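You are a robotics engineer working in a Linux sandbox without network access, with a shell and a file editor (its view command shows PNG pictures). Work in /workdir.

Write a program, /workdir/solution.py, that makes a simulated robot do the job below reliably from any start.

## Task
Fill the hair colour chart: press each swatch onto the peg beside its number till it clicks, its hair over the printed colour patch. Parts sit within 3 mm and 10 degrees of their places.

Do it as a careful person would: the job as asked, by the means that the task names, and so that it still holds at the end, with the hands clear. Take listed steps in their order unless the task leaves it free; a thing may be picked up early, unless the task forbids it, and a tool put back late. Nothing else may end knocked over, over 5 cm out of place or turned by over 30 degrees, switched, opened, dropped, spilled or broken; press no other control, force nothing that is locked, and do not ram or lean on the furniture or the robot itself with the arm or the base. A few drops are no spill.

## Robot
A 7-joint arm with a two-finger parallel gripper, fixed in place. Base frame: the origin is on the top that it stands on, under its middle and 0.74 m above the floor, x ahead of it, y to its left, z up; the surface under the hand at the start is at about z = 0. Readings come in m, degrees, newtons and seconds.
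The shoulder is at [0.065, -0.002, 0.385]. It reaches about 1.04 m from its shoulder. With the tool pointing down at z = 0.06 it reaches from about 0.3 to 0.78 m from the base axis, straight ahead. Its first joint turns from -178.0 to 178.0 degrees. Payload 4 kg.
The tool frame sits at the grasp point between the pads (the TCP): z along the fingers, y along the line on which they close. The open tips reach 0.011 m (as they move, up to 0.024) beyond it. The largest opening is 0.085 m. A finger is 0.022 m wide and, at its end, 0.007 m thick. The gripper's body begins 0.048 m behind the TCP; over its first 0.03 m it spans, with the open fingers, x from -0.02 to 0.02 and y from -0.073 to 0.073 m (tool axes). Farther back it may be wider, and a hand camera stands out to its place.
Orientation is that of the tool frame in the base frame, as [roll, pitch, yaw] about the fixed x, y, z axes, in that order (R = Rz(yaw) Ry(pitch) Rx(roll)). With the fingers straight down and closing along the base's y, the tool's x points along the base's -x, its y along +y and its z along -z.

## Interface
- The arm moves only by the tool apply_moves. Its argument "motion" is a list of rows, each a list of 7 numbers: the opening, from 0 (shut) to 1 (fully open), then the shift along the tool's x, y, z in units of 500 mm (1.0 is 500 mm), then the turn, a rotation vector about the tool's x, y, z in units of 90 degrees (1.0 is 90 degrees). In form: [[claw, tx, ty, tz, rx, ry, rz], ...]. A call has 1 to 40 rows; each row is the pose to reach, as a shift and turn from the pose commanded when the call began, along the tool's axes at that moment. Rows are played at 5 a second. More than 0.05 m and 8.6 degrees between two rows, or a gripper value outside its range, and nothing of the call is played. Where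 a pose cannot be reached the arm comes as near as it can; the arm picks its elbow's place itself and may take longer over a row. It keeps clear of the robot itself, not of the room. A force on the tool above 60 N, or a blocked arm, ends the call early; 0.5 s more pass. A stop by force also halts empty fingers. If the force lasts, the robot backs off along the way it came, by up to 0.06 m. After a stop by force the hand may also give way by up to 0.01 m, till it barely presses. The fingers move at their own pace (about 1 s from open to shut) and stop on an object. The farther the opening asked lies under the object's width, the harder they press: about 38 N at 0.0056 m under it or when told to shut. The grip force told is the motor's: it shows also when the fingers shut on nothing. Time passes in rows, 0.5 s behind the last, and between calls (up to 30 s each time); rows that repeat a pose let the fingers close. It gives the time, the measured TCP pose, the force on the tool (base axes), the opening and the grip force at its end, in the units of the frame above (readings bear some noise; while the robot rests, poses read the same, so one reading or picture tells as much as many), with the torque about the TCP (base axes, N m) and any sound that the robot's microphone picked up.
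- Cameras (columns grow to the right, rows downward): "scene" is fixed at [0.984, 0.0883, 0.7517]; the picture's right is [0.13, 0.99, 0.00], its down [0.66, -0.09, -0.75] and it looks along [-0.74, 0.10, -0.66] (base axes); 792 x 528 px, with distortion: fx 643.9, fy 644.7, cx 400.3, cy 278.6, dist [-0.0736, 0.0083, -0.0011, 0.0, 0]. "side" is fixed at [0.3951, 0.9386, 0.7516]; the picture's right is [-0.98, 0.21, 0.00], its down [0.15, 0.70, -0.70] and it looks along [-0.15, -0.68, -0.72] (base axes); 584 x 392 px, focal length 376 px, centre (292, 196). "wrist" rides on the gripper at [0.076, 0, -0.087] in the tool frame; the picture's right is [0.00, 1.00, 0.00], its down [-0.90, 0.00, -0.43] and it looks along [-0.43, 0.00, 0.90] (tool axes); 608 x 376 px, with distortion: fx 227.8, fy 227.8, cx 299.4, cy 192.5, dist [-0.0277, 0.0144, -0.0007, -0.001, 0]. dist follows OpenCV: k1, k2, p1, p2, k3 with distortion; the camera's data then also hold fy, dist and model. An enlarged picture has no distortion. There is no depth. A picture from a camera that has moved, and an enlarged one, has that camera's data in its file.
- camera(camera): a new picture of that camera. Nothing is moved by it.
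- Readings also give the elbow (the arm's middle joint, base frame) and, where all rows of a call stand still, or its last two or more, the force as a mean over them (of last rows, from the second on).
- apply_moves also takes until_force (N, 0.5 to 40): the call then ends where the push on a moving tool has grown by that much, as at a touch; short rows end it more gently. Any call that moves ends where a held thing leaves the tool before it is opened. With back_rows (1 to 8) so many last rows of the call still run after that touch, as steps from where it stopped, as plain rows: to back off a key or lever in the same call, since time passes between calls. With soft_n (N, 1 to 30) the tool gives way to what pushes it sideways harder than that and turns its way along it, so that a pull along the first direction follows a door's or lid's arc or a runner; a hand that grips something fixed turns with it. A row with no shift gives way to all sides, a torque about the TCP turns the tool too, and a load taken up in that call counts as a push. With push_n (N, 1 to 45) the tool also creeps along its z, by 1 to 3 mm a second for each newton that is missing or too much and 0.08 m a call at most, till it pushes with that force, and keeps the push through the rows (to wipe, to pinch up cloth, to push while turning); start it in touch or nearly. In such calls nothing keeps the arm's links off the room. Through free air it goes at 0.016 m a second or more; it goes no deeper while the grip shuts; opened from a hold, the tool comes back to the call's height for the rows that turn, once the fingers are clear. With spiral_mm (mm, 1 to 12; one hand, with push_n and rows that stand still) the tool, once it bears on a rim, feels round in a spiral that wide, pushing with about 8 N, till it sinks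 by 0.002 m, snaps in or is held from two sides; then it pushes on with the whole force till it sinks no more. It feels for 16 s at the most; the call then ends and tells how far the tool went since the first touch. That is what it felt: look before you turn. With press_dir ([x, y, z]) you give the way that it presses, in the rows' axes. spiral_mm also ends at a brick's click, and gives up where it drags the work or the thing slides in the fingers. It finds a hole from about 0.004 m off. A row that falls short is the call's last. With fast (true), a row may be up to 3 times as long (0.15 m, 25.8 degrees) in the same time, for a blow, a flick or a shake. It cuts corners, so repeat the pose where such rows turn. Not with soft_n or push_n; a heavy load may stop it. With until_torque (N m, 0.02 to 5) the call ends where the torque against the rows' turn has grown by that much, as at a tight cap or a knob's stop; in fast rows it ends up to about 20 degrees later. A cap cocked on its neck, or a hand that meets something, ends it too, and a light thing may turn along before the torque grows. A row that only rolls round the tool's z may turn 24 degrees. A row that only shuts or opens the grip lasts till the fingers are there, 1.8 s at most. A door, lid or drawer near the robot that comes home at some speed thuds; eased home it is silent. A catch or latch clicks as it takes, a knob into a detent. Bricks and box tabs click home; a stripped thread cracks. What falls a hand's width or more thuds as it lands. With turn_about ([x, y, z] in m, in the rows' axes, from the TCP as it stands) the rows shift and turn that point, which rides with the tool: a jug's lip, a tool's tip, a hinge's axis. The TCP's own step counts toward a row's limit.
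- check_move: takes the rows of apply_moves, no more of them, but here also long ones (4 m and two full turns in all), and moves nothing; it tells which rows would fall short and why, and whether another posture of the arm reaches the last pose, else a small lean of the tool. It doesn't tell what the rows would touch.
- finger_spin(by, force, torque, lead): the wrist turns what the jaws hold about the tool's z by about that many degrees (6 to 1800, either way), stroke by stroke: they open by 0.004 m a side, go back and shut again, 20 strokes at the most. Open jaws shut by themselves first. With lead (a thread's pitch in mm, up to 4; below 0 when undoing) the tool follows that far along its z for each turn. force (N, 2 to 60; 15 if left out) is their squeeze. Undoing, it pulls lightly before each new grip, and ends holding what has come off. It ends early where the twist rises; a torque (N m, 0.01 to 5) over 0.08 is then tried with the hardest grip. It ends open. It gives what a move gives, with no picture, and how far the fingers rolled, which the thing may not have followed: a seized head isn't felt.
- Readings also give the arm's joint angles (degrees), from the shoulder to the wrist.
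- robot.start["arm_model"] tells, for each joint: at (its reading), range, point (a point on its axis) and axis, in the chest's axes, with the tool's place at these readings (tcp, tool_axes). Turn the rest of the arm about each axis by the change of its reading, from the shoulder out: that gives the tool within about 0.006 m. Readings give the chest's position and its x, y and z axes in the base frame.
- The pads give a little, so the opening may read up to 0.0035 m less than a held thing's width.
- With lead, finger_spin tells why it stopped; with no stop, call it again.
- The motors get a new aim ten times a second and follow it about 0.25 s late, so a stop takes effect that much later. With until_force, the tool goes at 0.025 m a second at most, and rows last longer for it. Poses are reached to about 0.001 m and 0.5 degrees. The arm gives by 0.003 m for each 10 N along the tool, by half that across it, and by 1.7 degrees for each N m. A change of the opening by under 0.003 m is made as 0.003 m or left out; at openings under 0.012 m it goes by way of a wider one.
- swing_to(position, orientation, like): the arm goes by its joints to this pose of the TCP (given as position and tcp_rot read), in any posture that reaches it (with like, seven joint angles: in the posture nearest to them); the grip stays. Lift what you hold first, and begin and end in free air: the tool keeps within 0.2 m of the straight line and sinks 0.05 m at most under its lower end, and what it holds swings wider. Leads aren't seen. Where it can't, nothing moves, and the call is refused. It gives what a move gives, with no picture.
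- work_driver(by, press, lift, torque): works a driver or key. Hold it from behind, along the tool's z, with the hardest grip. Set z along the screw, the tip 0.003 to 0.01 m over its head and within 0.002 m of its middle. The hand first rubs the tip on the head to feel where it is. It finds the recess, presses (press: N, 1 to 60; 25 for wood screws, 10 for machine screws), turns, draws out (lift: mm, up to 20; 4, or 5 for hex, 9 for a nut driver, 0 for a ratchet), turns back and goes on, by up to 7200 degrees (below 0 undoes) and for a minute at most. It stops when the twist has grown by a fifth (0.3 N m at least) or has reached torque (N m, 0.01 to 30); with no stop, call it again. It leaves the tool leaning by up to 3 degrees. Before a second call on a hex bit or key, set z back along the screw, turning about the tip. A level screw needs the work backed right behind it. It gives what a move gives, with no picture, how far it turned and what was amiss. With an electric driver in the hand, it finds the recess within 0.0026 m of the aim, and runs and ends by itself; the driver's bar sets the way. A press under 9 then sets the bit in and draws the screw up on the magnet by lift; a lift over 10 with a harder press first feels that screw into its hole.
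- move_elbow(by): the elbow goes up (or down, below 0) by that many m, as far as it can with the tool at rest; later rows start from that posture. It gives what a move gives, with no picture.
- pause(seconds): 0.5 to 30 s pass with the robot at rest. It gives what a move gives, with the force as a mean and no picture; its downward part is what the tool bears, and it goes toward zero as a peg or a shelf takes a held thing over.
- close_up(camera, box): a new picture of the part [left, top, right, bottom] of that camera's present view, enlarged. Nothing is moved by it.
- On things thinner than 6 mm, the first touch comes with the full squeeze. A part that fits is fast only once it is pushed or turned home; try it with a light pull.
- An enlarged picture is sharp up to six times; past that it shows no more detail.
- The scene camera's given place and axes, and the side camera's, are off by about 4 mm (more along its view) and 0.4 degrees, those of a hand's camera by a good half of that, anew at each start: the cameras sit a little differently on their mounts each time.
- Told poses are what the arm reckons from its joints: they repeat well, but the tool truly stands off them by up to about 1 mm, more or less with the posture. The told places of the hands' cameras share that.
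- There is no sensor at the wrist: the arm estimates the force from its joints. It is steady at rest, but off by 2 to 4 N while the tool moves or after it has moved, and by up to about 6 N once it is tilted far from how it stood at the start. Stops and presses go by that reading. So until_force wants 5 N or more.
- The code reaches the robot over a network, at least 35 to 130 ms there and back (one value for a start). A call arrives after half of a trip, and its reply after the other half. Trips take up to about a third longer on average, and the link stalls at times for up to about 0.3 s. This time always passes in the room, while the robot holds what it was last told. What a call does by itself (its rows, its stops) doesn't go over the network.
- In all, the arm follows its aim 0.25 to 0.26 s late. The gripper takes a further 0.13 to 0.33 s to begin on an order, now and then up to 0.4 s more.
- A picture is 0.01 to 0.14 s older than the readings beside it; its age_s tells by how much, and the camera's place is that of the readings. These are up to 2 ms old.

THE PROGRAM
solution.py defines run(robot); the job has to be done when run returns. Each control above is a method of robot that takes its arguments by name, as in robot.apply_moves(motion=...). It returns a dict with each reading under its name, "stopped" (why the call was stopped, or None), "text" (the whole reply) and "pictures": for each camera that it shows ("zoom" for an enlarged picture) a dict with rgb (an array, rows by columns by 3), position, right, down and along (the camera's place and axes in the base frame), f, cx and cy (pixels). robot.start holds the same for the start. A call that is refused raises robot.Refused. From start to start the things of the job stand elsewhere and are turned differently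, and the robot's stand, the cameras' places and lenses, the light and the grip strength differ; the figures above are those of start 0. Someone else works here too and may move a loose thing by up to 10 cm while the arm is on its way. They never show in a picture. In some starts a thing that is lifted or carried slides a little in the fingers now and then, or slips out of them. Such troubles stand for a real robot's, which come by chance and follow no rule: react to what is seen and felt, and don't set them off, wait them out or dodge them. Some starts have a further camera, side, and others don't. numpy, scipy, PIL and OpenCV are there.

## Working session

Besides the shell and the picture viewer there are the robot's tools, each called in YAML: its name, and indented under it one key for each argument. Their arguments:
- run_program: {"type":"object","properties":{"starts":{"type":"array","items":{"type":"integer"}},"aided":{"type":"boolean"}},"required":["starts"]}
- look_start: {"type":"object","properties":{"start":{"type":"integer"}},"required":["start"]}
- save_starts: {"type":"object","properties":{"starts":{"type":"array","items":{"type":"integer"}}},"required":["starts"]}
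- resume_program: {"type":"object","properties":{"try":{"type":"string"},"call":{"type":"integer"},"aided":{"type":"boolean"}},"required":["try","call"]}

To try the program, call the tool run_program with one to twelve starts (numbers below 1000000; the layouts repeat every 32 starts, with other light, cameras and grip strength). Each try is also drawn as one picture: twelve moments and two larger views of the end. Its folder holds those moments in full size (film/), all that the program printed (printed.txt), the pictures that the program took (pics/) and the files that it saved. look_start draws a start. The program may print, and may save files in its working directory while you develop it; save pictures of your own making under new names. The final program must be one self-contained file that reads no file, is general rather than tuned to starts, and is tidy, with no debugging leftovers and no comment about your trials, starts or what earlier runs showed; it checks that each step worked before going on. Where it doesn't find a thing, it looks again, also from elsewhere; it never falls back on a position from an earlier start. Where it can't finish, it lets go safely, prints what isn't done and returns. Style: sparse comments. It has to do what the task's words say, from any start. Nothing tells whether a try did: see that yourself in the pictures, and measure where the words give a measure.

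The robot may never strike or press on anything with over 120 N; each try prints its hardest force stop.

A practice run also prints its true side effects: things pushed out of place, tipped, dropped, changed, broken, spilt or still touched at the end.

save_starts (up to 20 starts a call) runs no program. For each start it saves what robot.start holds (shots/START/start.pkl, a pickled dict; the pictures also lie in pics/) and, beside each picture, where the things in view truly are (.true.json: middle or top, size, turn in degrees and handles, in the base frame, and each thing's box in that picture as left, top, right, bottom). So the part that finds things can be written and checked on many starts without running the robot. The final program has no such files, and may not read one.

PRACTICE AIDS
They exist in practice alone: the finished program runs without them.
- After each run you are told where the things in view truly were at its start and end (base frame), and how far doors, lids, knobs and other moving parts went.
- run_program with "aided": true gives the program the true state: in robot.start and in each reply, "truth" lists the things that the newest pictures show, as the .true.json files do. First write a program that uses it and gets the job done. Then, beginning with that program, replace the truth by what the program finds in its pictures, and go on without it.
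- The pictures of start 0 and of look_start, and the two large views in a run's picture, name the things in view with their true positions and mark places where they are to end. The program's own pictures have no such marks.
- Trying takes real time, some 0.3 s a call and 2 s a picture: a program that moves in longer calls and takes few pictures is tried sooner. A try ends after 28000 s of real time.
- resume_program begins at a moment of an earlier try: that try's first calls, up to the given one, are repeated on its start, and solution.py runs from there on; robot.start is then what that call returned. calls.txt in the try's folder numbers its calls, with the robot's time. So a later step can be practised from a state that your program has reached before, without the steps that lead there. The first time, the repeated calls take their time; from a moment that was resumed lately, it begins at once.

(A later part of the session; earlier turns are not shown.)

```bash
cd /workdir/dev; cat p3_arm.py p5_label.py
```

```text
# ---------------------------------------------------------------- the arm

class Setback(Exception):
    pass


FINGER = np.vstack([block((-11, 0, 17), (11, 7, 23), 4), block((-11, 0, -7), (11, 13, 17), 6),
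                    block((-14, 5, -18), (14, 19, -7), 8), block((-20, 10, -35), (20, 37, -18), 12)])
PALM = np.vstack([block((-20, -58, -47), (20, 58, -35), 12), block((-20, -66, -62), (20, 66, -47), 12),
                  block((-22, -73, -85), (22, 73, -62), 12), block((-54, -43, -142), (43, 43, -78), 16),
                  block((43, -16, -122), (99, 16, -87), 12), block((-47, -47, -172), (80, 47, -142), 16),
                  block((-45, -45, -300), (45, 45, -172), 23)])


def shortening(opening):
    """How far the fingers draw back as they open."""
    return 2.3 * (opening - 12 * MM) ** 2


def hand_points(opening):
    finger = FINGER + [0, opening / 2, -shortening(opening)]
    return np.vstack([finger, finger * [1, -1, 1], PALM])


class Arm:
    def __init__(self, robot):
        self.robot = robot
        self.clicked = False
        self.note(robot.start)
        self.aim = self.T
        self.opening = min(JAW_SPAN, self.state['width'])
        self.told_camera = inverse(self.T) @ View(robot.start['pictures']['wrist']).told
        self.mount = np.eye(4)

        model = robot.start['arm_model']
        axes = np.array(robot.start['chest axes'])
        joints = np.array(model['point'] + [model['tcp']]) @ axes + robot.start['chest position']
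        self.shoulder = np.array([*joints[0, :2], joints[1, 2]])
        self.hand_length = np.linalg.norm(joints[7] - joints[5])
        elbow = np.array(model['axis'][3]) @ axes
        self.far, self.near = (
            np.linalg.norm(carry(pose(joints[3], elbow * (end - model['at'][3])),
                                 joints[5] - joints[3]) - joints[1])
            for end in model['range'][3])

    def note(self, reply):
        self.state = reply
        self.clicked |= bool(re.search('heard:.*(snap|click)', reply.get('text', '')))
        turn = Rotation.from_euler('xyz', reply['tcp_rot'], degrees=True)
        self.T = pose(reply['position'], turn.as_rotvec(degrees=True))
        return reply

    @property
    def camera(self):
        return self.told_camera @ self.mount

    def wrist(self, T):
        return T[:3, 3] - self.hand_length * T[:3, 2] - self.shoulder

    def polar(self, T):
        """Wrist radius and bearing, tool height, lean (two numbers) and the last joint's twist."""
        wrist = self.wrist(T)
        bearing = np.degrees(np.arctan2(wrist[1], wrist[0]))
        local = pose(turn=[0, 0, -bearing]) @ T
        lean = turn_between(-UP, local[:3, 2])
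        level = pose(turn=-lean) @ local
        twist = np.degrees(np.arctan2(level[1, 0], level[0, 0]))
        return np.array([np.hypot(*wrist[:2]), bearing, T[2, 3], *lean[:2], twist])

    def from_polar(self, q):
        radius, bearing, z, lean_x, lean_y, twist = q
        swing = pose(turn=[0, 0, bearing])
        T = swing @ pose(turn=[lean_x, lean_y, 0]) @ pose(turn=[0, 0, twist + 180]) @ DOWN
        T[:2, 3] = self.shoulder[:2] + radius * swing[:2, 0] + self.hand_length * T[:2, 2]
        T[2, 3] = z
        return T

    def within_reach(self, T):
        x, y, z = self.wrist(T)
        return (np.linalg.norm([x, y, max(z, 0)]) > self.near + 10 * MM
                and np.linalg.norm([x, y, z]) < self.far - 15 * MM and abs(self.polar(T)[5]) < 165)

    def twist(self):
        joints = self.state['joint angles']
        return joints[6] + joints[4] * np.cos(np.radians(joints[5]))

    def route(self, A, B, stride=45 * MM, turn=8.0):
        """Poses, one for each row, that lead round the base and within the last joint's range."""
        a, b = self.polar(A), self.polar(B)
        if abs(a[5]) > 165:
            a[5] = self.twist() + wrap(a[5] - self.twist())
        probes = [self.from_polar(q) for q in np.linspace(a, b, 7)]
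        need = 6 * max(max(np.divide(gap(*pair), (stride, turn))) for pair in zip(probes, probes[1:]))
        return [self.from_polar(q) for q in np.linspace(a, b, int(need) + 2)[1:]]

    def rows(self, path):
        rows, last = [], np.zeros(3)
        for T in path:
            step = inverse(self.aim) @ T
            turn = turn_of(step)
            last = min(turn, turn - 360 * unit(turn), key=lambda t: np.linalg.norm(t - last))
            rows.append([float(v) for v in (self.opening / JAW_SPAN, *step[:3, 3] / 0.5, *last / 90)])
        return rows

    def can_follow(self, path):
        keep = np.unique(np.linspace(0, len(path) - 1, 40).round().astype(int))
        try:
            reply = self.robot.check_move(motion=self.rows([path[k] for k in keep]))
        except self.robot.Refused:
            return False
        return 'fall short' not in reply['text']

    def play(self, path, **options):
        try:
            reply = self.note(self.robot.apply_moves(motion=self.rows(path), **options))
        except self.robot.Refused as refusal:
            raise Setback(refusal) from refusal
        # Rows count from the commanded pose, which the joints' friction hides in the readings.
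        miss = inverse(path[-1]) @ self.T
        arrived = not reply['stopped'] and alike(self.T, path[-1], 2 * MM, 1)
        self.aim = path[-1] @ pose(0.4 * miss[:3, 3], 0.4 * turn_of(miss)) if arrived else self.T
        return reply

    def follow(self, path):
        """False if the arm fell short."""
        for part in np.array_split(path, len(path) // 22 + 1):
            if stopped := self.play(part)['stopped']:
                raise Setback(stopped)
            if not alike(self.T, part[-1], 6 * MM, 3):
                return False
        return True

    def settle(self, T):
        for _ in range(3):
            if not self.follow(self.route(self.aim, T, 6 * MM, 3) + [T]):
                raise Setback('the arm fell short')
            if np.linalg.norm((self.T - T)[:2, 3]) < 0.7 * MM:
                break

    def line(self, shift, stride):
        count = min(36, int(np.linalg.norm(shift) / stride) + 1)
        return [pose(shift * k / count) @ self.aim for k in range(1, count + 1)]

    def feel(self, shift, stride):
        """Shifts the tool; True if that ended at a touch."""
        return bool(self.play(self.line(shift, stride), until_force=TOUCH)['stopped'])

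    def press(self, normal, unloaded, forces):
        """Pushes against the normal, harder at each step, until it clicks."""
        axes = self.T[:3, :3]
        for force in forces:
            excess = np.array(self.state['ft_force']) - unloaded - force * normal
            path = self.line(axes @ (GIVE * (excess @ axes)), 2.5 * MM)
            if self.clicked or self.play(path + path[-1:])['stopped']:
                break

    def grip(self, opening):
        self.opening = opening
        return self.play([self.aim])['width']

    def contortion(self):
        """Zero with the elbow up and the forearm unrolled; from about one on, joints run out."""
        joints = self.state['joint angles']
        return max(abs(joints[2]) / 40, abs(joints[4]) / 80)

    def swing(self, T):
        """Goes to a high pose by the joints, into the plainest posture."""
        _, bearing, *_, twist = self.polar(T).tolist()
        reply = self.note(self.robot.swing_to(
            position=T[:3, 3].tolist(), like=[bearing, 25, 0, 105, 0, 50, twist],
            orientation=Rotation.from_matrix(T[:3, :3]).as_euler('xyz', degrees=True).tolist()))
        self.aim = self.T
        if reply['stopped']:
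            raise Setback(reply['stopped'])

    def vantages(self, target, heading, distance, pitch=0.0, side=0.0):
        """Poses in reach from which the wrist camera sees the target clear of the fingers."""
        outward = unit(flat((target - self.shoulder)[:2]))
        sight = (pose(turn=[0.7 * side, 0, 0]) @ pose(turn=[0, -8, 0]))[:3, 2]
        tweaks = itertools.product(range(-40, 41, 8), (0, -18, 18))
        for lean, swerve in sorted(tweaks, key=lambda t: abs(t[0]) + abs(t[1]) / 2):
            T = (pose(turn=lean * np.cross(UP, outward)) @ pose(turn=[0, 0, heading + swerve])
                 @ DOWN @ pose(turn=[0, -pitch, 0]) @ pose(turn=[0.3 * side, 0, 0]))
            T[:3, 3] = target - T[:3, :3] @ (self.camera[:3, 3] + distance * sight)
            if self.within_reach(T):
                yield T

    def look(self, target=None, half=None):
        """A wrist picture: the whole one, or one that spans half above and below the target."""
        if target is None:
            picture = self.robot.camera(camera='wrist')['pictures']['wrist']
        else:
            lens = View(self.robot.start['pictures']['wrist'])
            local = carry(inverse(self.T @ self.camera), target)
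            span = lens.size * np.clip(2 * half * lens.f[1] / local[2] / lens.size[1], 1 / 6, 1)
            corner = np.clip(lens.pixels(local) - span / 2, 0, lens.size - span)
            box = [int(round(v)) for v in (*corner, *(corner + span))]
            picture = self.robot.close_up(camera='wrist', box=box)['pictures']['zoom']
        view = View(picture, self.mount)
        self.T = view.told @ inverse(self.told_camera)
        return view


# ---------------------------------------------------------------- the swatches

def signature(ink, blob):
    """A blob's middle and stretch, and the spectrum of the ink on rings once that is undone."""
    values, vectors = np.linalg.eigh(np.cov(blob.T))
    stretch = vectors * np.sqrt(np.maximum(values, 1e-6)) @ vectors.T
    turns = np.radians(np.arange(0, 360, 3))
    rings = np.linspace(0.3, 2.3, 11)[:, None, None] * np.stack([np.cos(turns), np.sin(turns)], -1)
    seen = sample(ink, (blob.mean(0) + rings @ stretch)[..., ::-1])
    seen = (seen - seen.mean()) * np.sqrt(rings[:, :1, 0])
    return blob.mean(0), stretch, np.fft.rfft(seen / (np.linalg.norm(seen) + 1e-9))


def tint(colour, paper):
    return np.log(colour / np.maximum(paper, 1) + 0.05)


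class Face(Print):
    """The dark marks on one face of a head.

    stroke is a little more than their width, sag the face's slope when it lies uppermost, and
    vagueness how much less they tell of the pose than a label does.
    """

    def __init__(self, outlines, on_head, stroke, sag, vagueness=1):
        super().__init__(outlines, 0.5 * MM)
        step = 0.3 * MM
        self.on_head, self.stroke, self.sag, self.vagueness = on_head, stroke, sag, vagueness
        self.window = np.ones((round(stroke / step) | 1,) * 2, np.uint8)
        ink, self.grid = render(outlines, HEAD[:2] / 2 - 1.8 * MM, step)
        self.ink = cv2.GaussianBlur(ink, (0, 0), 1.2)
        middle, stretch, self.spectrum = signature(self.ink, np.argwhere(ink > 0.5))
        self.middle, self.stretch = self.grid[0, 0] + flat(middle * step), stretch * step

    def poses(self, view, middle, affine):
        """The two poses, mirrored about the line of sight, that give this shape in the view."""
        spots = middle + np.vstack([[0, 0], affine.T * MM])
        rays = unit(view.rays(spots[:, ::-1]))
        slopes = (rays[1:] - rays[0]) / MM
        sides, sizes, _ = np.linalg.svd(slopes)
        sink = np.sqrt(1 - (sizes[1] / sizes[0]) ** 2) * sides[:, 1]
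        for sign in (1, -1):
            x, y = slopes / sizes[0] + sign * np.outer(sink, rays[0])
            turn = turn_of(np.column_stack([x, y, np.cross(x, y)]))
            yield view.T @ pose(rays[0] / sizes[0], turn) @ pose(-self.middle)

    def resting(self, T):
        """Guesses of how a swatch near the pose T lies: with this face on top, or at its side."""
        on_top = self.on_head[2, 2] * unit(UP + self.sag * unit(flat(T[:2, 0])))
        return (0, facing(T, on_top)), (15, facing(T, unit(flat(T[:2, 2]))))

    def likeness(self, view, T):
        seen = sample(view.white, view.project(carry(T, self.grid)))
        seen = cv2.GaussianBlur(seen, (0, 0), 0.8)
        paper = cv2.morphologyEx(seen, cv2.MORPH_CLOSE, self.window)
        return correlation(-seen / (paper + 5), self.ink)

    def fit(self, view, T, turns):
        """The likeness and the swatch's pose, once the face is fitted to the view from T on."""
        T, _ = fit_pose([view], [self], T, [6 * MM] * 3 + turns, np.array([1.4, 1.1, 1.1]) * MM)
        return self.likeness(view, T), T @ inverse(self.on_head)


class Swatch:
    """A swatch's number, the colour of its hair, its peg and where it is now."""
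    ON_HEAD, MIDDLE = pose(UP * HEAD), UP * HEAD / 2
    SOCKET = Face([rectangle(0, SOCKET_HALF)], pose(turn=[180, 0, 0]), 8 * MM, 0.32, 4)
    HAIR = np.array([[x, y, 11.5 - x / 6] for x in (19, 24, 29, 34) for y in (-5, 0, 5)]) * MM
    SHAPE = np.vstack([block((-9, -12, 0), (9, 12, 16), 2), block((9, -10, 4), (20, 10, 13), 2),
                       block((20, -10, 3), (30, 10, 10), 2), block((30, -8, 2), (40, 8, 6), 2)])

    def __init__(self, number, colour, peg):
        taller, wider, shift = LABEL_SETTING.get(number, (0, 0, 0))
        self.label = Face([o * [1 + taller / 100, 1 + wider / 100] + [0, shift * MM]
                           for o in typeset(number)], self.ON_HEAD, 5.2 * MM, 0.06)
        self.number, self.colour, self.peg = number, colour, peg
        self.T = self.last_seen = None
        self.seated, self.grain, self.guesses, self.tries = False, np.inf, None, Counter()

    def colour_miss(self, view, T, face):
        """How far the picture is from coloured hair and a white head, with the swatch at T."""
        paper = sample(view.rgb, view.project(carry(T @ face.on_head, face.grid[::3, ::3])))
        paper = np.percentile(paper, 75, (0, 1))

        def misses(points, colour, shade, shown=True):
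            pixels = view.project(carry(T, points))
            off = tint(sample(view.soft, pixels), paper) - colour
            off = 1.7 * off.std(1) + shade * np.abs(off.mean(1))
            return np.where(view.holds(pixels) & shown, off, 0.1 + shade).mean()

        to_eye = unit(carry(inverse(T), view.T[:3, 3])) * np.linspace(0, 0.05, 20)[:, None, None]
        hidden = (np.abs(self.HAIR + to_eye - self.MIDDLE) < HEAD / 2).all(2).any(0)
        far_side = carry(face.on_head, flat(rectangle(0, HEAD[:2] / 2 - 2 * MM), 2 * MM - HEAD[2]))
        return misses(self.HAIR, self.colour, 0.3, ~hidden) + misses(far_side, 0, 0)

    def put(self, T, grain=np.inf, others=()):
        self.T, self.last_seen = T, carry(T, self.MIDDLE)
        self.grain, self.guesses = grain, [(0, T), *others]


class Sighting:
    """A face of a swatch in one view, with the poses that fit it and their merits."""

    def __init__(self, swatch, face, view, fits):
        self.swatch, self.face, self.view = swatch, face, view
        self.likeness, T = max(fits, key=first)
        self.options = [(score - 0.08 * swatch.colour_miss(view, T, face), T) for score, T in fits]
        self.merit = max(merit for merit, _ in self.options)
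        self.at = (T @ face.on_head)[:3, 3]
        self.sight = unit(self.at - view.T[:3, 3])
        self.grain = face.vagueness * np.linalg.norm(self.at - view.T[:3, 3]) / view.f[0]
        self.expected = swatch.T is not None and self.covers(swatch.last_seen, 26 * MM)

    def covers(self, point, within=10 * MM):
        return np.linalg.norm(np.cross(self.sight, point - self.at)) < within

    def weigh(self, guesses=None):
        """The poses that fit, each after its doubt, the best first; guesses is an earlier such list."""
        guesses = guesses or [guess for _, T in self.options for guess in self.face.resting(T)]
        ranked = []
        for merit, T in self.options:
            doubt, guess = min(((d + angle(T[:3, 2], G[:3, 2]) + 0.2 * angle(T[:3, 0], G[:3, 0]), G)
                                for d, G in guesses), key=first)
            askew = np.degrees(np.arccos(min(1, np.abs(T[2, :3]).max())))
            ranked.append((doubt + 0.4 * askew - 1200 * merit, T, guess))
        (least, best, guess), *others = sorted(ranked, key=first)
        # A small face's slope is vague: it stays as guessed unless the picture speaks against that.
        kept = facing(best @ self.face.on_head, (guess @ self.face.on_head)[:3, 2])
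        likeness, kept = self.face.fit(self.view, kept, [0.01, 0.01, 5])
        if likeness > self.likeness - 0.001 - 8 * self.grain:
            best = kept
        return [(0, best)] + [(doubt - least, T) for doubt, T, _ in others]


def ink_blobs(view, level, stroke):
    """The picture's ink, and the blobs and pairs of blobs that have the size of a number."""
    def per_mm(pixels):
        sinking = np.maximum(-(view.rays(pixels) @ view.T[2, :3]), 0.05)
        return view.f[0] * MM * sinking / (view.T[2, 3] - level)

    scale = per_mm(view.size / 2)[0]
    kernel = np.ones((2 * int(stroke / MM / 2 * scale + 1) + 1,) * 2, np.uint8)
    smooth = cv2.GaussianBlur(view.rgb.mean(2), (0, 0), max(0.4, 0.15 * scale))
    ink = 1 - (smooth + 8) / (cv2.morphologyEx(smooth, cv2.MORPH_CLOSE, kernel) + 8)
    found = []
    for share in (0.5, 0.3):
        mask = ink > np.maximum(share * cv2.dilate(ink, kernel), 0.13)
        _, parts, stats, middles = cv2.connectedComponentsWithStats(mask.astype(np.uint8))
        middles = np.nan_to_num(middles)
        scales = per_mm(middles)
        areas, lengths = stats[:, 4] / scales ** 2, stats[:, 2:4].max(1) / scales
        blobs = {}
        for k in np.flatnonzero((areas > 6) & (areas < 170) & (lengths < 30) & (stats[:, 4] > 12)):
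            left, top, width, height = stats[k, :4]
            blobs[k] = np.argwhere(parts[top:top + height, left:left + width] == k) + [top, left]
        found += [np.vstack([blobs[a], blobs[b]]) for a, b in itertools.combinations(blobs, 2)
                  if np.hypot(*(middles[a] - middles[b])) < 12.5 * scales[a]] + list(blobs.values())
    return cv2.GaussianBlur(ink, (0, 0), 0.25 * scale), found


def read_faces(view, wanted, level, heights):
    """Sightings of the wanted swatches' faces, near the height level and within heights."""
    swatches, faces = list(wanted), list(wanted.values())
    ink, blobs = ink_blobs(view, level, faces[0].stroke)
    spectra = np.conj([face.spectrum for face in faces])
    eye = view.T[:3, 3]

    def plausible(T):
        return (heights[0] - 8 * MM < T[2, 3] < heights[1] + 8 * MM
                and angle(T[:3, 2], unit(eye - T[:3, 3])) < 71)

    found = []
    for blob in blobs:
        ray = view.T[:3, :3] @ unit(view.rays(blob.mean(0)[::-1])[0])
        if any(s.likeness > 0.97 and s.covers(eye + ray * (ray @ (s.at - eye))) for s in found):
            continue
        middle, stretch, spectrum = signature(ink, blob)
        match = np.fft.irfft((spectra * spectrum).sum(1))
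        peaks = ((match == ndimage.maximum_filter1d(match, 15, mode='wrap'))
                 & (match > max(0.62, match.max() - 0.12)))
        peaks = sorted(np.argwhere(peaks), key=lambda p: -match[tuple(p)])
        fits = defaultdict(list)
        for k, turn in peaks[:4]:
            face = faces[k]
            affine = stretch @ pose(turn=[0, 0, 3 * turn])[:2, :2] @ inverse(face.stretch)
            for T in face.poses(view, middle, affine):
                factor = (eye[2] - np.clip(T[2, 3], *heights)) / max(eye[2] - T[2, 3], MM)
                T[:3, 3] = eye + factor * (T[:3, 3] - eye)
                if abs(factor - 1) < 0.15 and face.likeness(view, T) > 0.6:
                    likeness, T = face.fit(view, T, [15] * 3)
                    if likeness > 0.84 and plausible(T @ face.on_head):
                        fits[k].append((likeness, T))
        found += [Sighting(swatches[k], faces[k], view, fits[k]) for k in fits]
    return found


def distinct(sightings):
    best = []
    for s in sorted(sightings, key=lambda s: -s.merit):
        if s.merit > 0.83 and not any(s.swatch is o.swatch or o.covers(s.at) for o in best):
            best.append(s)
    return best
```

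```bash
cd /workdir/dev; cat p4_chart.py p6_room.py
```

```text
# ---------------------------------------------------------------- the chart

def match_plan(view, layout, step, around, radius, headings):
    """Where a layout best matches the view's picture of a level plane: a score and a pose."""
    count = int(radius / step)
    axis = np.arange(-count, count + 1) * step
    plan = sample(cv2.GaussianBlur(view.white, (0, 0), 1),
                  view.project(carry(around, flat(lattice(axis, axis)))))
    plan += 20 * (plan == 0) * (np.indices(plan.shape).sum(0) // 3 % 2).astype(np.float32)
    best = (-1, around)
    for heading in headings:
        spin = cv2.getRotationMatrix2D((count, count), -heading, 1)
        spun = cv2.warpAffine(plan, spin, plan.shape, borderMode=cv2.BORDER_REFLECT)
        _, score, _, corner = cv2.minMaxLoc(cv2.matchTemplate(spun, layout, cv2.TM_CCOEFF_NORMED))
        if score > best[0]:
            middle = (np.array(corner[::-1]) + np.array(layout.shape) // 2 - count) * step
            best = (score, around @ pose(turn=[0, 0, heading]) @ pose(flat(middle)))
    return best


def spot_chart(view):
    """The best match of the chart's layout in a picture: its score and a rough pose."""
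    step = 4 * MM
    cells = lattice(np.arange(-26, 27) * step, np.arange(-42, 43) * step)

    def box(middle, half):
        return np.clip((half - np.abs(cells - middle)) / step + 0.5, 0, 1).prod(-1)

    layout = 0.45 + 0.55 * box(0, CHART_HALF)
    for peg in PEGS[:, :2]:
        layout -= 0.7 * box(peg + PATCH_AT, PATCH_HALF)
        layout -= 0.35 * box(peg + NUMBER_AT, np.array([8, 11]) * MM)
        layout -= 0.25 * box(peg, np.array([5, 6]) * MM)
    layout = cv2.GaussianBlur(layout.astype(np.float32), (0, 0), 0.7)
    return match_plan(view, layout, step, pose(UP * (MAT_THICK + CHART_THICK)), 0.88, range(0, 360, 3))


def patch_outline(peg):
    return rectangle(peg[:2] + PATCH_AT, PATCH_HALF)


def calibrate(views, chart):
    """The wrist camera's offset from its told pose, the chart's pose, and the points that fit."""
    def place(x):
        mount, T = pose(x[:3], x[3:6]), chart @ pose(x[6:9], x[9:])
        return [inverse(view.told @ mount) @ T for view in views]

    patches = Print([patch_outline(peg) for peg in PEGS], 2.9 * MM)
    x, hits = fit(views, [patches] * len(views), place,
                  [4 * MM] * 3 + [0.4] * 3 + [10 * MM, 10 * MM, 3 * MM, 0.1, 0.1, 3],
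                  np.array([8, 8, 5, 3, 1.5, 1.5]) * MM)
    return pose(x[:3], x[3:6]), chart @ pose(x[6:9], x[9:]), hits


class Chart:
    """The chart's pose, and what is printed beside each peg."""
    NUMBERS = [str(n) for n in range(1, 100)]
    SHAPE = np.vstack([block(flat(-CHART_HALF, -CHART_THICK) / MM, flat(CHART_HALF) / MM, 1.9)]
                      + [peg + block((-3, -5, 7), (3, 5, 8), 2) for peg in PEGS])

    def __init__(self, T, views):
        self.T = T
        drawn = [render(self.outlines(n), np.array([11, 14]) * MM, 0.5 * MM) for n in self.NUMBERS]
        inks = np.array([cv2.GaussianBlur(ink, (0, 0), 1).ravel() for ink, _ in drawn])
        self.inks, self.grid = unit(inks - inks.mean(1, keepdims=True)), drawn[0][1]
        self.swatches = [self.read_field(views, peg) for peg in PEGS]
        self.labels = {swatch: swatch.label for swatch in self.swatches}

    @staticmethod
    def outlines(number, at=0):
        return [o * CHART_TYPE_SCALE[len(number)] + at for o in typeset(number)]

    def read_number(self, view, T, peg):
        pixels = view.project(carry(T, peg + flat(NUMBER_AT) + self.grid))
        seen = sample(view.white, pixels).ravel()
        scores = self.inks @ unit(seen.mean() - seen) * view.holds(pixels).all()
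        return scores.max(), self.NUMBERS[scores.argmax()]

    def read_field(self, views, peg):
        score, number = max(self.read_number(view, self.T, peg) for view in views)
        colours = []
        for view in views:
            paper = view.project(carry(self.T, peg + flat(NUMBER_AT) + self.grid))
            patch = view.project(carry(self.T, peg + flat(PATCH_AT) + 0.45 * self.grid))
            if view.holds(paper).all() and view.holds(patch).all():
                colours.append(tint(np.median(sample(view.rgb, patch), (0, 1)),
                                    np.percentile(sample(view.rgb, paper), 75, (0, 1))))
        if score < 0.85 or not colours:
            raise Setback('a number on the chart is unreadable')
        return Swatch(number, min(colours, key=np.min), peg)

    def seat(self, swatch):
        return self.T @ pose(swatch.peg)

    def is_under(self, point):
        return (np.abs(carry(inverse(self.T), point)[:2]) < CHART_HALF).all()

    def numbers(self):
        return [o for s in self.swatches for o in self.outlines(s.number, s.peg[:2] + NUMBER_AT)]

    def legible(self, view, T):
        readings = [(s, *self.read_number(view, T, s.peg)) for s in self.swatches]
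        return [s for s, score, number in readings if score > 0.85 and number == s.number]

    def track(self, view, guess=None):
        """Refits the pose to the view, from the last one or a guess; False if that doesn't fit."""
        ink = Print(self.numbers() + [patch_outline(s.peg) for s in self.swatches if not s.seated], MM)
        start, tilt = (self.T, 0.03) if guess is None else (guess, 2)
        T, hits = fit_pose([view], [ink], start, [3 * MM] * 3 + [tilt, tilt, 1],
                           np.array([3, 2.5, 1.5, 1]) * MM)
        found = hits[0] > 150 and len(self.legible(view, T)) >= (1 if guess is None else 3)
        if found:
            self.T = T
        return found

    def find_again(self, view):
        ink = render(self.numbers(), CHART_HALF, 2 * MM)[0]
        layout = cv2.GaussianBlur(ink, (0, 0), 3) - cv2.GaussianBlur(ink, (0, 0), 0.5)
        return self.track(view, match_plan(view, layout, 2 * MM, self.T, 0.36, range(-90, 91))[1])


# ---------------------------------------------------------------- the table top

def chroma(rgb):
    logs = np.log(rgb + 4)
    return logs - logs.mean(-1, keepdims=True)


def ground_masks(view, site):
    """The pixels that show bare mat and bare table; their colours are taken from round the site."""
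    def commonest(xs, ys):
        quarter = lattice(np.linspace(*xs, 8), np.linspace(*ys, 16)).reshape(-1, 1, 2)
        spots = (quarter * rectangle(0, MM)).reshape(-1, 2)
        pixels = view.project(carry(site, flat(spots, -CHART_THICK)))
        seen = sample(view.soft, pixels)
        seen = seen[view.holds(pixels) & (seen.max(1) > 70)]
        close = np.linalg.norm(chroma(seen) - chroma(seen)[:, None], axis=2) < 0.05
        return seen[close[close.sum(1).argmax()]].mean(0) if len(seen) > 20 else np.full(3, 200)

    paper = chroma(commonest((0, 90), (0, 155)))
    hues = chroma(view.soft) - paper
    masks = []
    for colour in commonest((0, 70), (180, 340)), commonest((130, 220), (0, 400)):
        hue = chroma(colour) - paper
        masks.append((np.linalg.norm(hues - 1.2 * hue, axis=2) < 0.65 * np.linalg.norm(hue))
                     & (view.soft.sum(2) > 0.35 * colour.sum()))
    return masks


class Table:
    """The space round the site. It counts as taken until bare ground was seen through it."""
    CELL, VOXEL = 2 * MM, 6 * MM
    HALF, TALLEST = np.array([0.45, 0.72]), 0.18

    def __init__(self, site):
        self.site = site
        self.frame = raised(site, -MAT_THICK - CHART_THICK)
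        axes = [(np.arange(-n, n) + 0.5) * self.CELL for n in np.round(self.HALF / self.CELL)]
        self.cells = carry(self.frame, flat(lattice(*axes)))
        self.levels = np.arange(self.VOXEL / 2, self.TALLEST, self.VOXEL)
        self.voxels = self.cells[1::3, 1::3, None] + UP * self.levels[:, None]
        self.taken = np.ones(self.voxels.shape[:3], bool)
        self.seen = np.zeros((2,) + self.cells.shape[:2], bool)
        self.ground = np.zeros(self.cells.shape[:2], np.float32)
        self.distances = None

    def local(self, points):
        return carry(inverse(self.frame), points) + flat(self.HALF)

    def index(self, points):
        ij = (self.local(points)[..., :2] / self.CELL).astype(int)
        return tuple(np.clip(ij, 0, np.array(self.ground.shape) - 1).T)

    def carve(self, view, known):
        """Frees the space in front of bare ground and known things; returns where small things lie."""
        bare = np.any(ground_masks(view, self.site), 0).astype(np.uint8)
        for points in known:
            pixels = view.project(points)
            pixels = pixels[view.holds(pixels, -20)]
            if len(pixels):
                outline = cv2.convexHull(np.round(pixels).astype(np.int32))
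                cv2.polylines(cv2.fillConvexPoly(bare, outline, 1), [outline], True, 1, 3)
        bare = cv2.morphologyEx(bare, cv2.MORPH_CLOSE, np.ones((5, 5), np.uint8))
        _, parts, stats, middles = cv2.connectedComponentsWithStats(1 - bare)
        rays = view.rays(np.nan_to_num(middles)) @ view.T[:3, :3].T
        depths = (view.T[2, 3] - self.frame[2, 3] - HEAD[2]) / np.maximum(-rays[:, 2], 0.01)
        sizes = np.sqrt(stats[:, 4]) * depths / view.f[0]
        reach = 2 * int(0.008 * view.f[0]) + 1
        free = cv2.erode(bare | (sizes < 0.07)[parts], np.ones((reach, reach), np.uint8))

        pixels = view.project(self.voxels[self.taken])
        columns, rows = np.clip(pixels + 0.5, 0, view.size - 1).astype(int).T
        self.taken[self.taken] = ~(view.holds(pixels) & (free[rows, columns] > 0))
        self.distances = None
        return list((view.T[:3, 3] + rays * depths[:, None])[(sizes > 0.011) & (sizes < 0.07)])

    def room(self, points):
        """How far each point is from anything bulky; below zero inside it."""
        if self.distances is None:
            supported = ndimage.maximum_filter(self.taken[..., self.levels < 0.09].any(-1), 5)
            bulk = self.taken & supported[..., None]
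            self.distances = (ndimage.distance_transform_edt(~bulk) - 0.5) * self.VOXEL
        local = self.local(points)
        beside = ndimage.map_coordinates(self.distances, local.T / self.VOXEL - 0.5, order=1, mode='nearest')
        return np.maximum(beside, local[:, 2] - self.TALLEST)

    def trace_mat(self, view):
        pixels = view.project(self.cells + UP * MAT_THICK)
        for seen, mask in zip(self.seen, ground_masks(view, self.site)):
            seen |= sample(mask.astype(np.float32), pixels) > 0.5
        mat = ndimage.binary_opening(self.seen[0] & ~self.seen[1], iterations=4)
        parts = ndimage.label(mat)[0]
        near = (np.abs(carry(inverse(self.site), self.cells)[..., :2]) < CHART_HALF + 0.05).all(-1)
        corners = np.argwhere(mat & np.isin(parts, np.unique(parts[near])))[:, ::-1]
        self.ground[:] = 0
        if len(corners):
            outline = cv2.boxPoints(cv2.minAreaRect(corners.astype(np.float32)))
            cv2.fillConvexPoly(self.ground, np.round(outline * 16).astype(np.int32), MAT_THICK, shift=4)

    def relief(self, things, margin):
        """The height of the ground with these things on it, widened by a margin."""
        heights, points = self.ground.copy(), np.vstack(things)
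        np.maximum.at(heights, self.index(points), self.local(points)[:, 2].astype(np.float32))
        disc = cv2.getStructuringElement(cv2.MORPH_ELLIPSE, (2 * round(margin / self.CELL) + 1,) * 2)
        return cv2.dilate(heights, disc) + self.frame[2, 3]

    def clearance(self, relief, points):
        return (points[:, 2] - relief[self.index(points)]).min()

    def clear(self, relief, body, poses, above, beside):
        """Whether the body stays this far above the relief and beside bulky things."""
        return all(self.clearance(relief, points) > above and self.room(points).min() > beside
                   for points in (carry(T, body) for T in poses))

    def free_spots(self, relief, radius=0.06):
        window = np.ones((2 * int(radius / self.CELL) + 1,) * 2, np.uint8)
        even = (cv2.dilate(relief, window) - cv2.erode(relief, window) < MM)[::12, ::12]
        spots = np.column_stack([self.cells[::12, ::12][even][:, :2], relief[::12, ::12][even]])
        return spots[self.room(spots) > radius]
```

```bash
cd /workdir/dev; head -330 p7_job.py
```

```text
# ---------------------------------------------------------------- the job

UPRIGHT = np.eye(4)

# The ways a swatch can lie, each with the trouble of getting it from there to its peg.
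RESTS = [(100, UPRIGHT), (200, pose(UP * HEAD[0] / 2, [0, -90, 0])),
         (230, pose(UP * HEAD[1] / 2, [90, 0, 0])), (230, pose(UP * HEAD[1] / 2, [-90, 0, 0])),
         (330, pose(UP * 18 * MM, [0, 17, 0]) @ pose(turn=[180, 0, 0]))]

# What the jaws can close on: its middle (they close along y), its width and a cost.
HOLDS = {'head': (pose(Swatch.MIDDLE), HEAD[1], 0),
         'faces': (pose(Swatch.MIDDLE, [90, 0, 0]), HEAD[2], 0),
         'hair': (pose([20 * MM, 0, 8 * MM]), 20 * MM, 20),
         'ends': (pose([15.5 * MM, 0, 6 * MM], [0, 0, 90]), 49 * MM, 40)}

# Room for the hand: a cost, and the gap beside small things, above them and beside bulky ones.
MARGINS = [(0, 6 * MM, 2.5 * MM, 20 * MM), (20, 2 * MM, 1.2 * MM, 8 * MM), (70, 2 * MM, 1.2 * MM, MM)]


class Grasp:
    """A way to hold a swatch; bite is how far the fingertips pass the middle of the part held."""

    def __init__(self, part, pitch, roll, flip, bite, shift):
        middle, self.width, cost = HOLDS[part]
        self.part, self.kind = part, (part, pitch, roll, flip)
        self.seats = part == 'head' and abs(pitch) < 36
        self.opening = self.width + (7 + abs(roll) / 5 if self.seats else 11) * MM
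        self.holding = (middle @ pose(turn=[0, pitch, 0]) @ pose(turn=[roll, 0, 0])
                        @ pose([shift * MM, 0, TIP - shortening(self.width) - bite * MM], [0, 0, flip]) @ DOWN)
        self.cost = cost + abs(roll) + 0.6 * (4 - bite) ** 2 + 2 * abs(4 - bite) + 0.25 * shift ** 2

    @cached_property
    def rest(self):
        """The best way for the swatch to lie when it is set down from this grasp, and its cost."""
        hand = carry(self.holding, hand_points(self.opening))
        lowest = 0 if self.seats else -2.5 * MM
        return next(((cost, rest) for cost, rest in RESTS if carry(rest, hand)[:, 2].min() > lowest
                     and angle((rest @ self.holding)[:3, 2], -UP) < 50), (np.inf, None))


def all_grasps():
    """For each way of turning the hand, its grasps."""
    pitches = (*range(-32, 33, 8), *range(45, 316, 15))
    kinds = itertools.chain(itertools.product(HOLDS, pitches, [0], (0, 180)),
                            itertools.product(['head'], range(-32, 33, 8), (-14, -7, 7, 14), (0, 180)))
    return [[Grasp(*kind, bite, shift) for bite in (4, 2.5, 1, -1, -3) for shift in (0, -4, 4, -8, 8)]
            for kind in kinds]


class Job:
    def __init__(self, robot):
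        self.robot, self.arm = robot, Arm(robot)
        self.chart = self.table = self.held = self.grasp = self.holding = None
        self.hints = []
        self.grasps = all_grasps()

    # ---- getting about

    def things(self, without=None):
        """Points on the chart and on the swatches, where they were last seen."""
        poses = [self.chart.seat(s) if s.seated else s.guesses[0][1]
                 for s in self.chart.swatches if s.guesses and s is not without]
        return [carry(self.chart.T, Chart.SHAPE)] + [carry(T, Swatch.SHAPE) for T in poses]

    def way(self, goal):
        """Up, across at the lowest clear height, and down."""
        arm = self.arm
        body = hand_points(max(arm.opening, arm.state['width']))
        if self.held:
            body = np.vstack([body, carry(inverse(self.holding), Swatch.SHAPE)])
        relief = self.table and self.table.relief(self.things(), 2 * MM)
        for height in (0.077, 0.11, 0.15, 0.19, 0.24):
            up, over = (raised(T, max(0, height - T[2, 3])) for T in (arm.aim, goal))
            if self.table and self.table.clear(relief, body, arm.route(up, over, 10 * MM, 5), 8 * MM, 8 * MM):
                break
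        path, last = [], arm.aim
        for T, stride in (up, 20 * MM), (over, 45 * MM), (goal, 20 * MM):
            if not alike(last, T, MM, 1):
                path, last = path + arm.route(last, T, stride) + [T], T
        return path[:-1] + [goal]

    def unwind(self):
        """Lifts the hand well clear and puts the arm into its plainest posture."""
        arm = self.arm
        radius, bearing, *_, twist = arm.polar(arm.aim)
        high, plain = (arm.from_polar([np.clip(radius, 0.36, 0.5), bearing, 0.28, 0, 0, np.clip(twist, -end, end)])
                       for end in (165, 110))
        arm.follow(self.way(high))
        if arm.T[2, 3] > 0.22:
            with suppress(self.robot.Refused):
                arm.swing(plain)

    def travel(self, goal, then=()):
        """False if the arm can't get to the goal and go on from there."""
        def attempt():
            path = self.way(goal)
            return self.arm.can_follow(path + list(then)) and self.arm.follow(path)

        if attempt():
            return True
        if self.arm.contortion() < 0.5:
            return False
        self.unwind()
        return attempt()

    def face(self, target, heading, distance, **slant):
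        poses = (T for more in (0, 0.06, 0.12) for T in self.arm.vantages(target, heading, distance + more, **slant))
        if self.table:
            relief, body = self.table.relief(self.things(), 6 * MM), hand_points(self.arm.opening)
            poses = (T for T in poses if self.table.clear(relief, body, [T], 10 * MM, 20 * MM))
        for T in itertools.islice(poses, 10):
            try:
                if self.travel(T):
                    return True
            except Setback:
                if self.held:
                    raise
        return False

    def heading(self):
        return np.degrees(np.arctan2(-self.arm.T[1, 0], -self.arm.T[0, 0]))

    # ---- finding things

    def fixed_views(self):
        return [View(self.robot.camera(camera=name)['pictures'][name])
                for name in self.robot.start['pictures'] if name != 'wrist']

    def find_chart(self):
        arm = self.arm
        for bearing in (20, -30, 70, -80, 120):
            fixed = self.fixed_views()
            score, guess = max(map(spot_chart, fixed + [arm.look()]), key=first)
            try:
                if score > 0.45:
                    return self.learn_chart(guess, fixed)
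            except Setback as setback:
                print(f'Looking for the chart again: {setback}')
            self.travel(arm.from_polar([0.38, bearing, 0.3, 0, 0, 0]))
        raise Setback('the chart was not found')

    def learn_chart(self, guess, fixed):
        """Looks at the chart from four sides, which also shows how the wrist camera sits."""
        arm = self.arm
        twist = arm.polar(guess @ DOWN)[5]
        sides = sorted(((0, 0, -0.04), (-90, 22, 0.05), (180, -20, 0.04), (90, 15, -0.05)),
                       key=lambda side: wrap(twist + side[0]), reverse=bool(arm.twist() > 0))
        close, wide = [], []
        for heading, pitch, along in sides:
            target = carry(guess, [0, along, 0])
            if self.face(target, turn_of(guess)[2] + heading, 0.26, pitch=pitch):
                close.append(arm.look(target, 0.125))
                wide.append(arm.look())
        if len(close) < 3:
            raise Setback('it is out of reach')
        mount, T, hits = calibrate(close, max(map(spot_chart, close), key=first)[1])
        if hits.min() < 100:
            raise Setback('its pictures do not agree')
        for view in close + wide:
            view.T = view.told @ mount
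        self.chart, arm.mount = Chart(T, close), mount
        self.table = Table(pose(T[:3, 3], UP * turn_of(T)))
        for view in fixed + wide:
            self.hints += self.table.carve(view, self.things())
        for view in wide:
            self.table.trace_mat(view)

    def observe(self, target, half, upset=None):
        """Notes the swatches round the target by their labels, and an upset one by its socket."""
        chart, view = self.chart, self.arm.look(target, half)

        def read(faces, lookalikes, within):
            return [s for s in read_faces(view, faces, target[2], (0.008, 0.055)) if s.expected
                    or not any(s.covers(carry(chart.T, at), within) for at in lookalikes)]

        printed = [s.peg + flat(NUMBER_AT) for s in chart.legible(view, chart.T)]
        sightings = read(chart.labels, printed, 10 * MM)
        if upset:
            sightings += read({upset: Swatch.SOCKET}, PEGS + UP * PEG_HEIGHT / 2, 6 * MM)
        return [s.swatch for s in distinct(sightings) if not s.swatch.seated and self.note(s)]

    def note(self, sighting):
        """Updates a swatch's pose; False if the sighting is not to be believed."""
        swatch, grain, known = sighting.swatch, sighting.grain, sighting.expected
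        socket = sighting.face is Swatch.SOCKET
        unlikely = socket or swatch.T is not None or self.chart.is_under(sighting.at)
        if not known and unlikely and sighting.merit < 0.925:
            return False
        if not known or grain < max(1.3 * swatch.grain, 0.4 * MM):
            (_, T), *others = sighting.weigh(swatch.guesses if known else None)
            # A distant face's depth is vague: slide it along the line of sight until it rests.
            relief, shape = self.table.relief(self.things(swatch), 0), carry(T, Swatch.SHAPE)
            slides = np.linspace(-1, 1, 31) * np.clip(20 * grain - 3 * MM, 0, 25 * MM)
            misfit, slide = min((abs(self.table.clearance(relief, shape + s * sighting.sight))
                                 + 0.2 * abs(s), s) for s in slides)
            if socket and not known and misfit > 10 * MM:
                return False
            swatch.put(pose(slide * sighting.sight) @ T, grain, others)
        return True

    def scan(self, target, half, upset=None):
        self.observe(target, half, upset)
        view = self.arm.look()
        self.hints += self.table.carve(view, self.things())
        self.table.trace_mat(view)

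    def survey(self):
        site, arm = self.table.site, self.arm
        twist = arm.polar(site @ DOWN)[5]
        for end in sorted((1, -1), key=lambda e: abs(wrap(twist - 90 * e) - arm.twist())):
            for along, heading in (0.26, -90 * end), (0.41, -90 * end), (0.36, 180):
                target = carry(site, [0.01, along * end, 0])
                if self.face(target, turn_of(site)[2] + heading, 0.29):
                    self.scan(target, 0.115)

    def unexplained(self, around, radius):
        """Places where something small was seen that is no known swatch, the likeliest first."""
        known = [carry(s.T, [15 * MM, 0, 0]) for s in self.chart.swatches if s.T is not None]
        left = [h for h in self.hints if all(np.linalg.norm((h - k)[:2]) > 0.03 for k in known)
                and np.linalg.norm(h - around) < radius]
        places = []
        while left:
            near = np.linalg.norm(np.array(left) - np.array(left)[:, None], axis=2) < 0.03
            group = near[near.sum(1).argmax()]
            places.append(np.array(left)[group].mean(0))
            left = list(np.array(left)[~group])
        return places[:3]

    def search_steps(self, swatch):
        """Ever wider ways of looking for a swatch; yields after each."""
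        last, middle = swatch.last_seen, self.chart.T[:3, 3]
        if last is not None:
            self.hints = []
            for turn, distance, half in (0, 0.2, 0.07), (90, 0.29, 0.13):
                if self.face(last, self.heading() + turn, distance):
                    yield self.scan(last, half, swatch)
            for place in self.unexplained(last, 0.13)[:1] + [last] * int(self.chart.is_under(last)):
                yield self.look_round(place, swatch)
            self.check_chart()
            yield self.observe(middle, 0.115, swatch)
            yield self.survey()
        on_chart = [carry(self.chart.T, [0, y, 0]) for y in (-0.1, 0, 0.1)]
        for places in self.unexplained(middle, 0.58), [last] * (last is not None), on_chart:
            for place in places:
                if self.face(place, self.heading(), 0.2):
                    yield self.observe(place, 0.08, swatch)
            for place in places:
                yield self.look_round(place, swatch)

    def look_round(self, place, swatch):
        """Looks at a place from all sides, until the swatch has shown twice."""
        shown = 0
        for side, twist in itertools.product((58, -58), range(-150, 151, 60)):
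            heading = np.sign(side) * twist - self.arm.polar(pose(place) @ DOWN)[5]
            if shown < 2 and self.face(place, heading, 0.32, side=side):
                shown += swatch in self.observe(place, 0.07, swatch)

    def search(self, swatch):
        if not any(swatch.T is not None for _ in self.search_steps(swatch)):
            swatch.last_seen = self.chart.T[:3, 3]
            raise Setback('it was not found')

    def check_chart(self):
        """Looks at the whole chart from above, and finds it again if it was moved."""
        chart, arm = self.chart, self.arm
        for turn in (180, 90, -90):
            if self.face(chart.T[:3, 3], turn_of(chart.T)[2] + turn, 0.3):
                view = arm.look(chart.T[:3, 3], 0.16)
                if chart.track(view) or chart.find_again(view):
                    return
        raise Setback('the chart is out of sight')

    # ---- taking a swatch

    def plan_grasps(self, swatch, lying, margins=MARGINS, most_trouble=np.inf):
        """Yields the grasps that freely reach the swatch as it is lying, the best first."""
        arm, table = self.arm, self.table
        options = []
        for family in self.grasps:
            T = lying @ family[0].holding
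            lean = angle(T[:3, 2], -UP)
            if lean > 66 or not (arm.within_reach(T) and arm.within_reach(T @ pose(-UP * HOVER))):
                continue
            direct = family[0].seats and self.can_seat(swatch, family[0].holding)
            last = self.chart.seat(swatch) @ family[0].holding if direct else T
            slant = 90 - abs(90 - self.slant(family[0].holding))
            twists = np.diff([arm.twist(), arm.polar(T)[5], arm.polar(last)[5]])
            cost = (0.4 * lean + 0.3 * direct * angle(last[:3, 2], -UP) + max(0, slant - 55)
                    + 0.03 * np.abs(twists).sum() + 30 * swatch.tries[family[0].kind])
            for grasp in family:
                trouble = 0 if direct and grasp.rest[1] is UPRIGHT else grasp.rest[0]
                if trouble < most_trouble:
                    options += [(cost + grasp.cost + trouble + m[0], grasp, *m[1:]) for m in margins]
        reliefs = {m[1]: table.relief(self.things(swatch), m[1]) for m in margins}
        offered = set()
        for _, grasp, widening, above, beside in sorted(options, key=first):
            if grasp.kind not in offered:
                way = [lying @ grasp.holding @ pose(-UP * back) for back in np.linspace(0, HOVER, 6)]
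                way += [raised(way[-1], by) for by in (0.02, 0.05, 0.08)]
                if table.clear(reliefs[widening], hand_points(grasp.opening), way, above, beside):
                    offered.add(grasp.kind)
                    yield grasp

    def slant(self, holding):
        """The angle at which the wrist camera sees the label of a swatch that is held like this."""
        return angle(unit((holding @ self.arm.camera)[:3, 3] - UP * HEAD), UP)

    def can_seat(self, swatch, holding):
        return (angle(holding[:3, 2], -UP) < 40 and self.slant(holding) < 66
                and self.arm.within_reach(self.chart.seat(swatch) @ holding))

    def confirm(self, swatch, halves=(0.055, 0.022)):
        """Measures the swatch again from where the hand is."""
        eye = (self.arm.T @ self.arm.camera)[:3, 3]
        slant = angle(swatch.T[:3, 2], unit(eye - swatch.last_seen))
        must_show = slant < 55 or (slant > 125 and swatch.T[2, 2] < -0.5)
        upset, halves = (swatch, halves[:1]) if slant > 90 else (None, halves)
        if not all(swatch in self.observe(swatch.last_seen, h, upset) for h in halves) and must_show:
            swatch.T = None
            raise Setback('it is no longer where it was')

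    def pick(self, swatch):
        arm = self.arm
        if arm.contortion() > 1:
            self.unwind()
        for looks in range(4):
            for grasp in itertools.islice(self.plan_grasps(swatch, swatch.T), 25):
                goal, near, hover = (swatch.T @ grasp.holding @ pose(-UP * back)
                                     for back in (0, 20 * MM, HOVER))
                ready, arm.opening = looks and arm.state['width'] > grasp.opening - 2 * MM, grasp.opening
```

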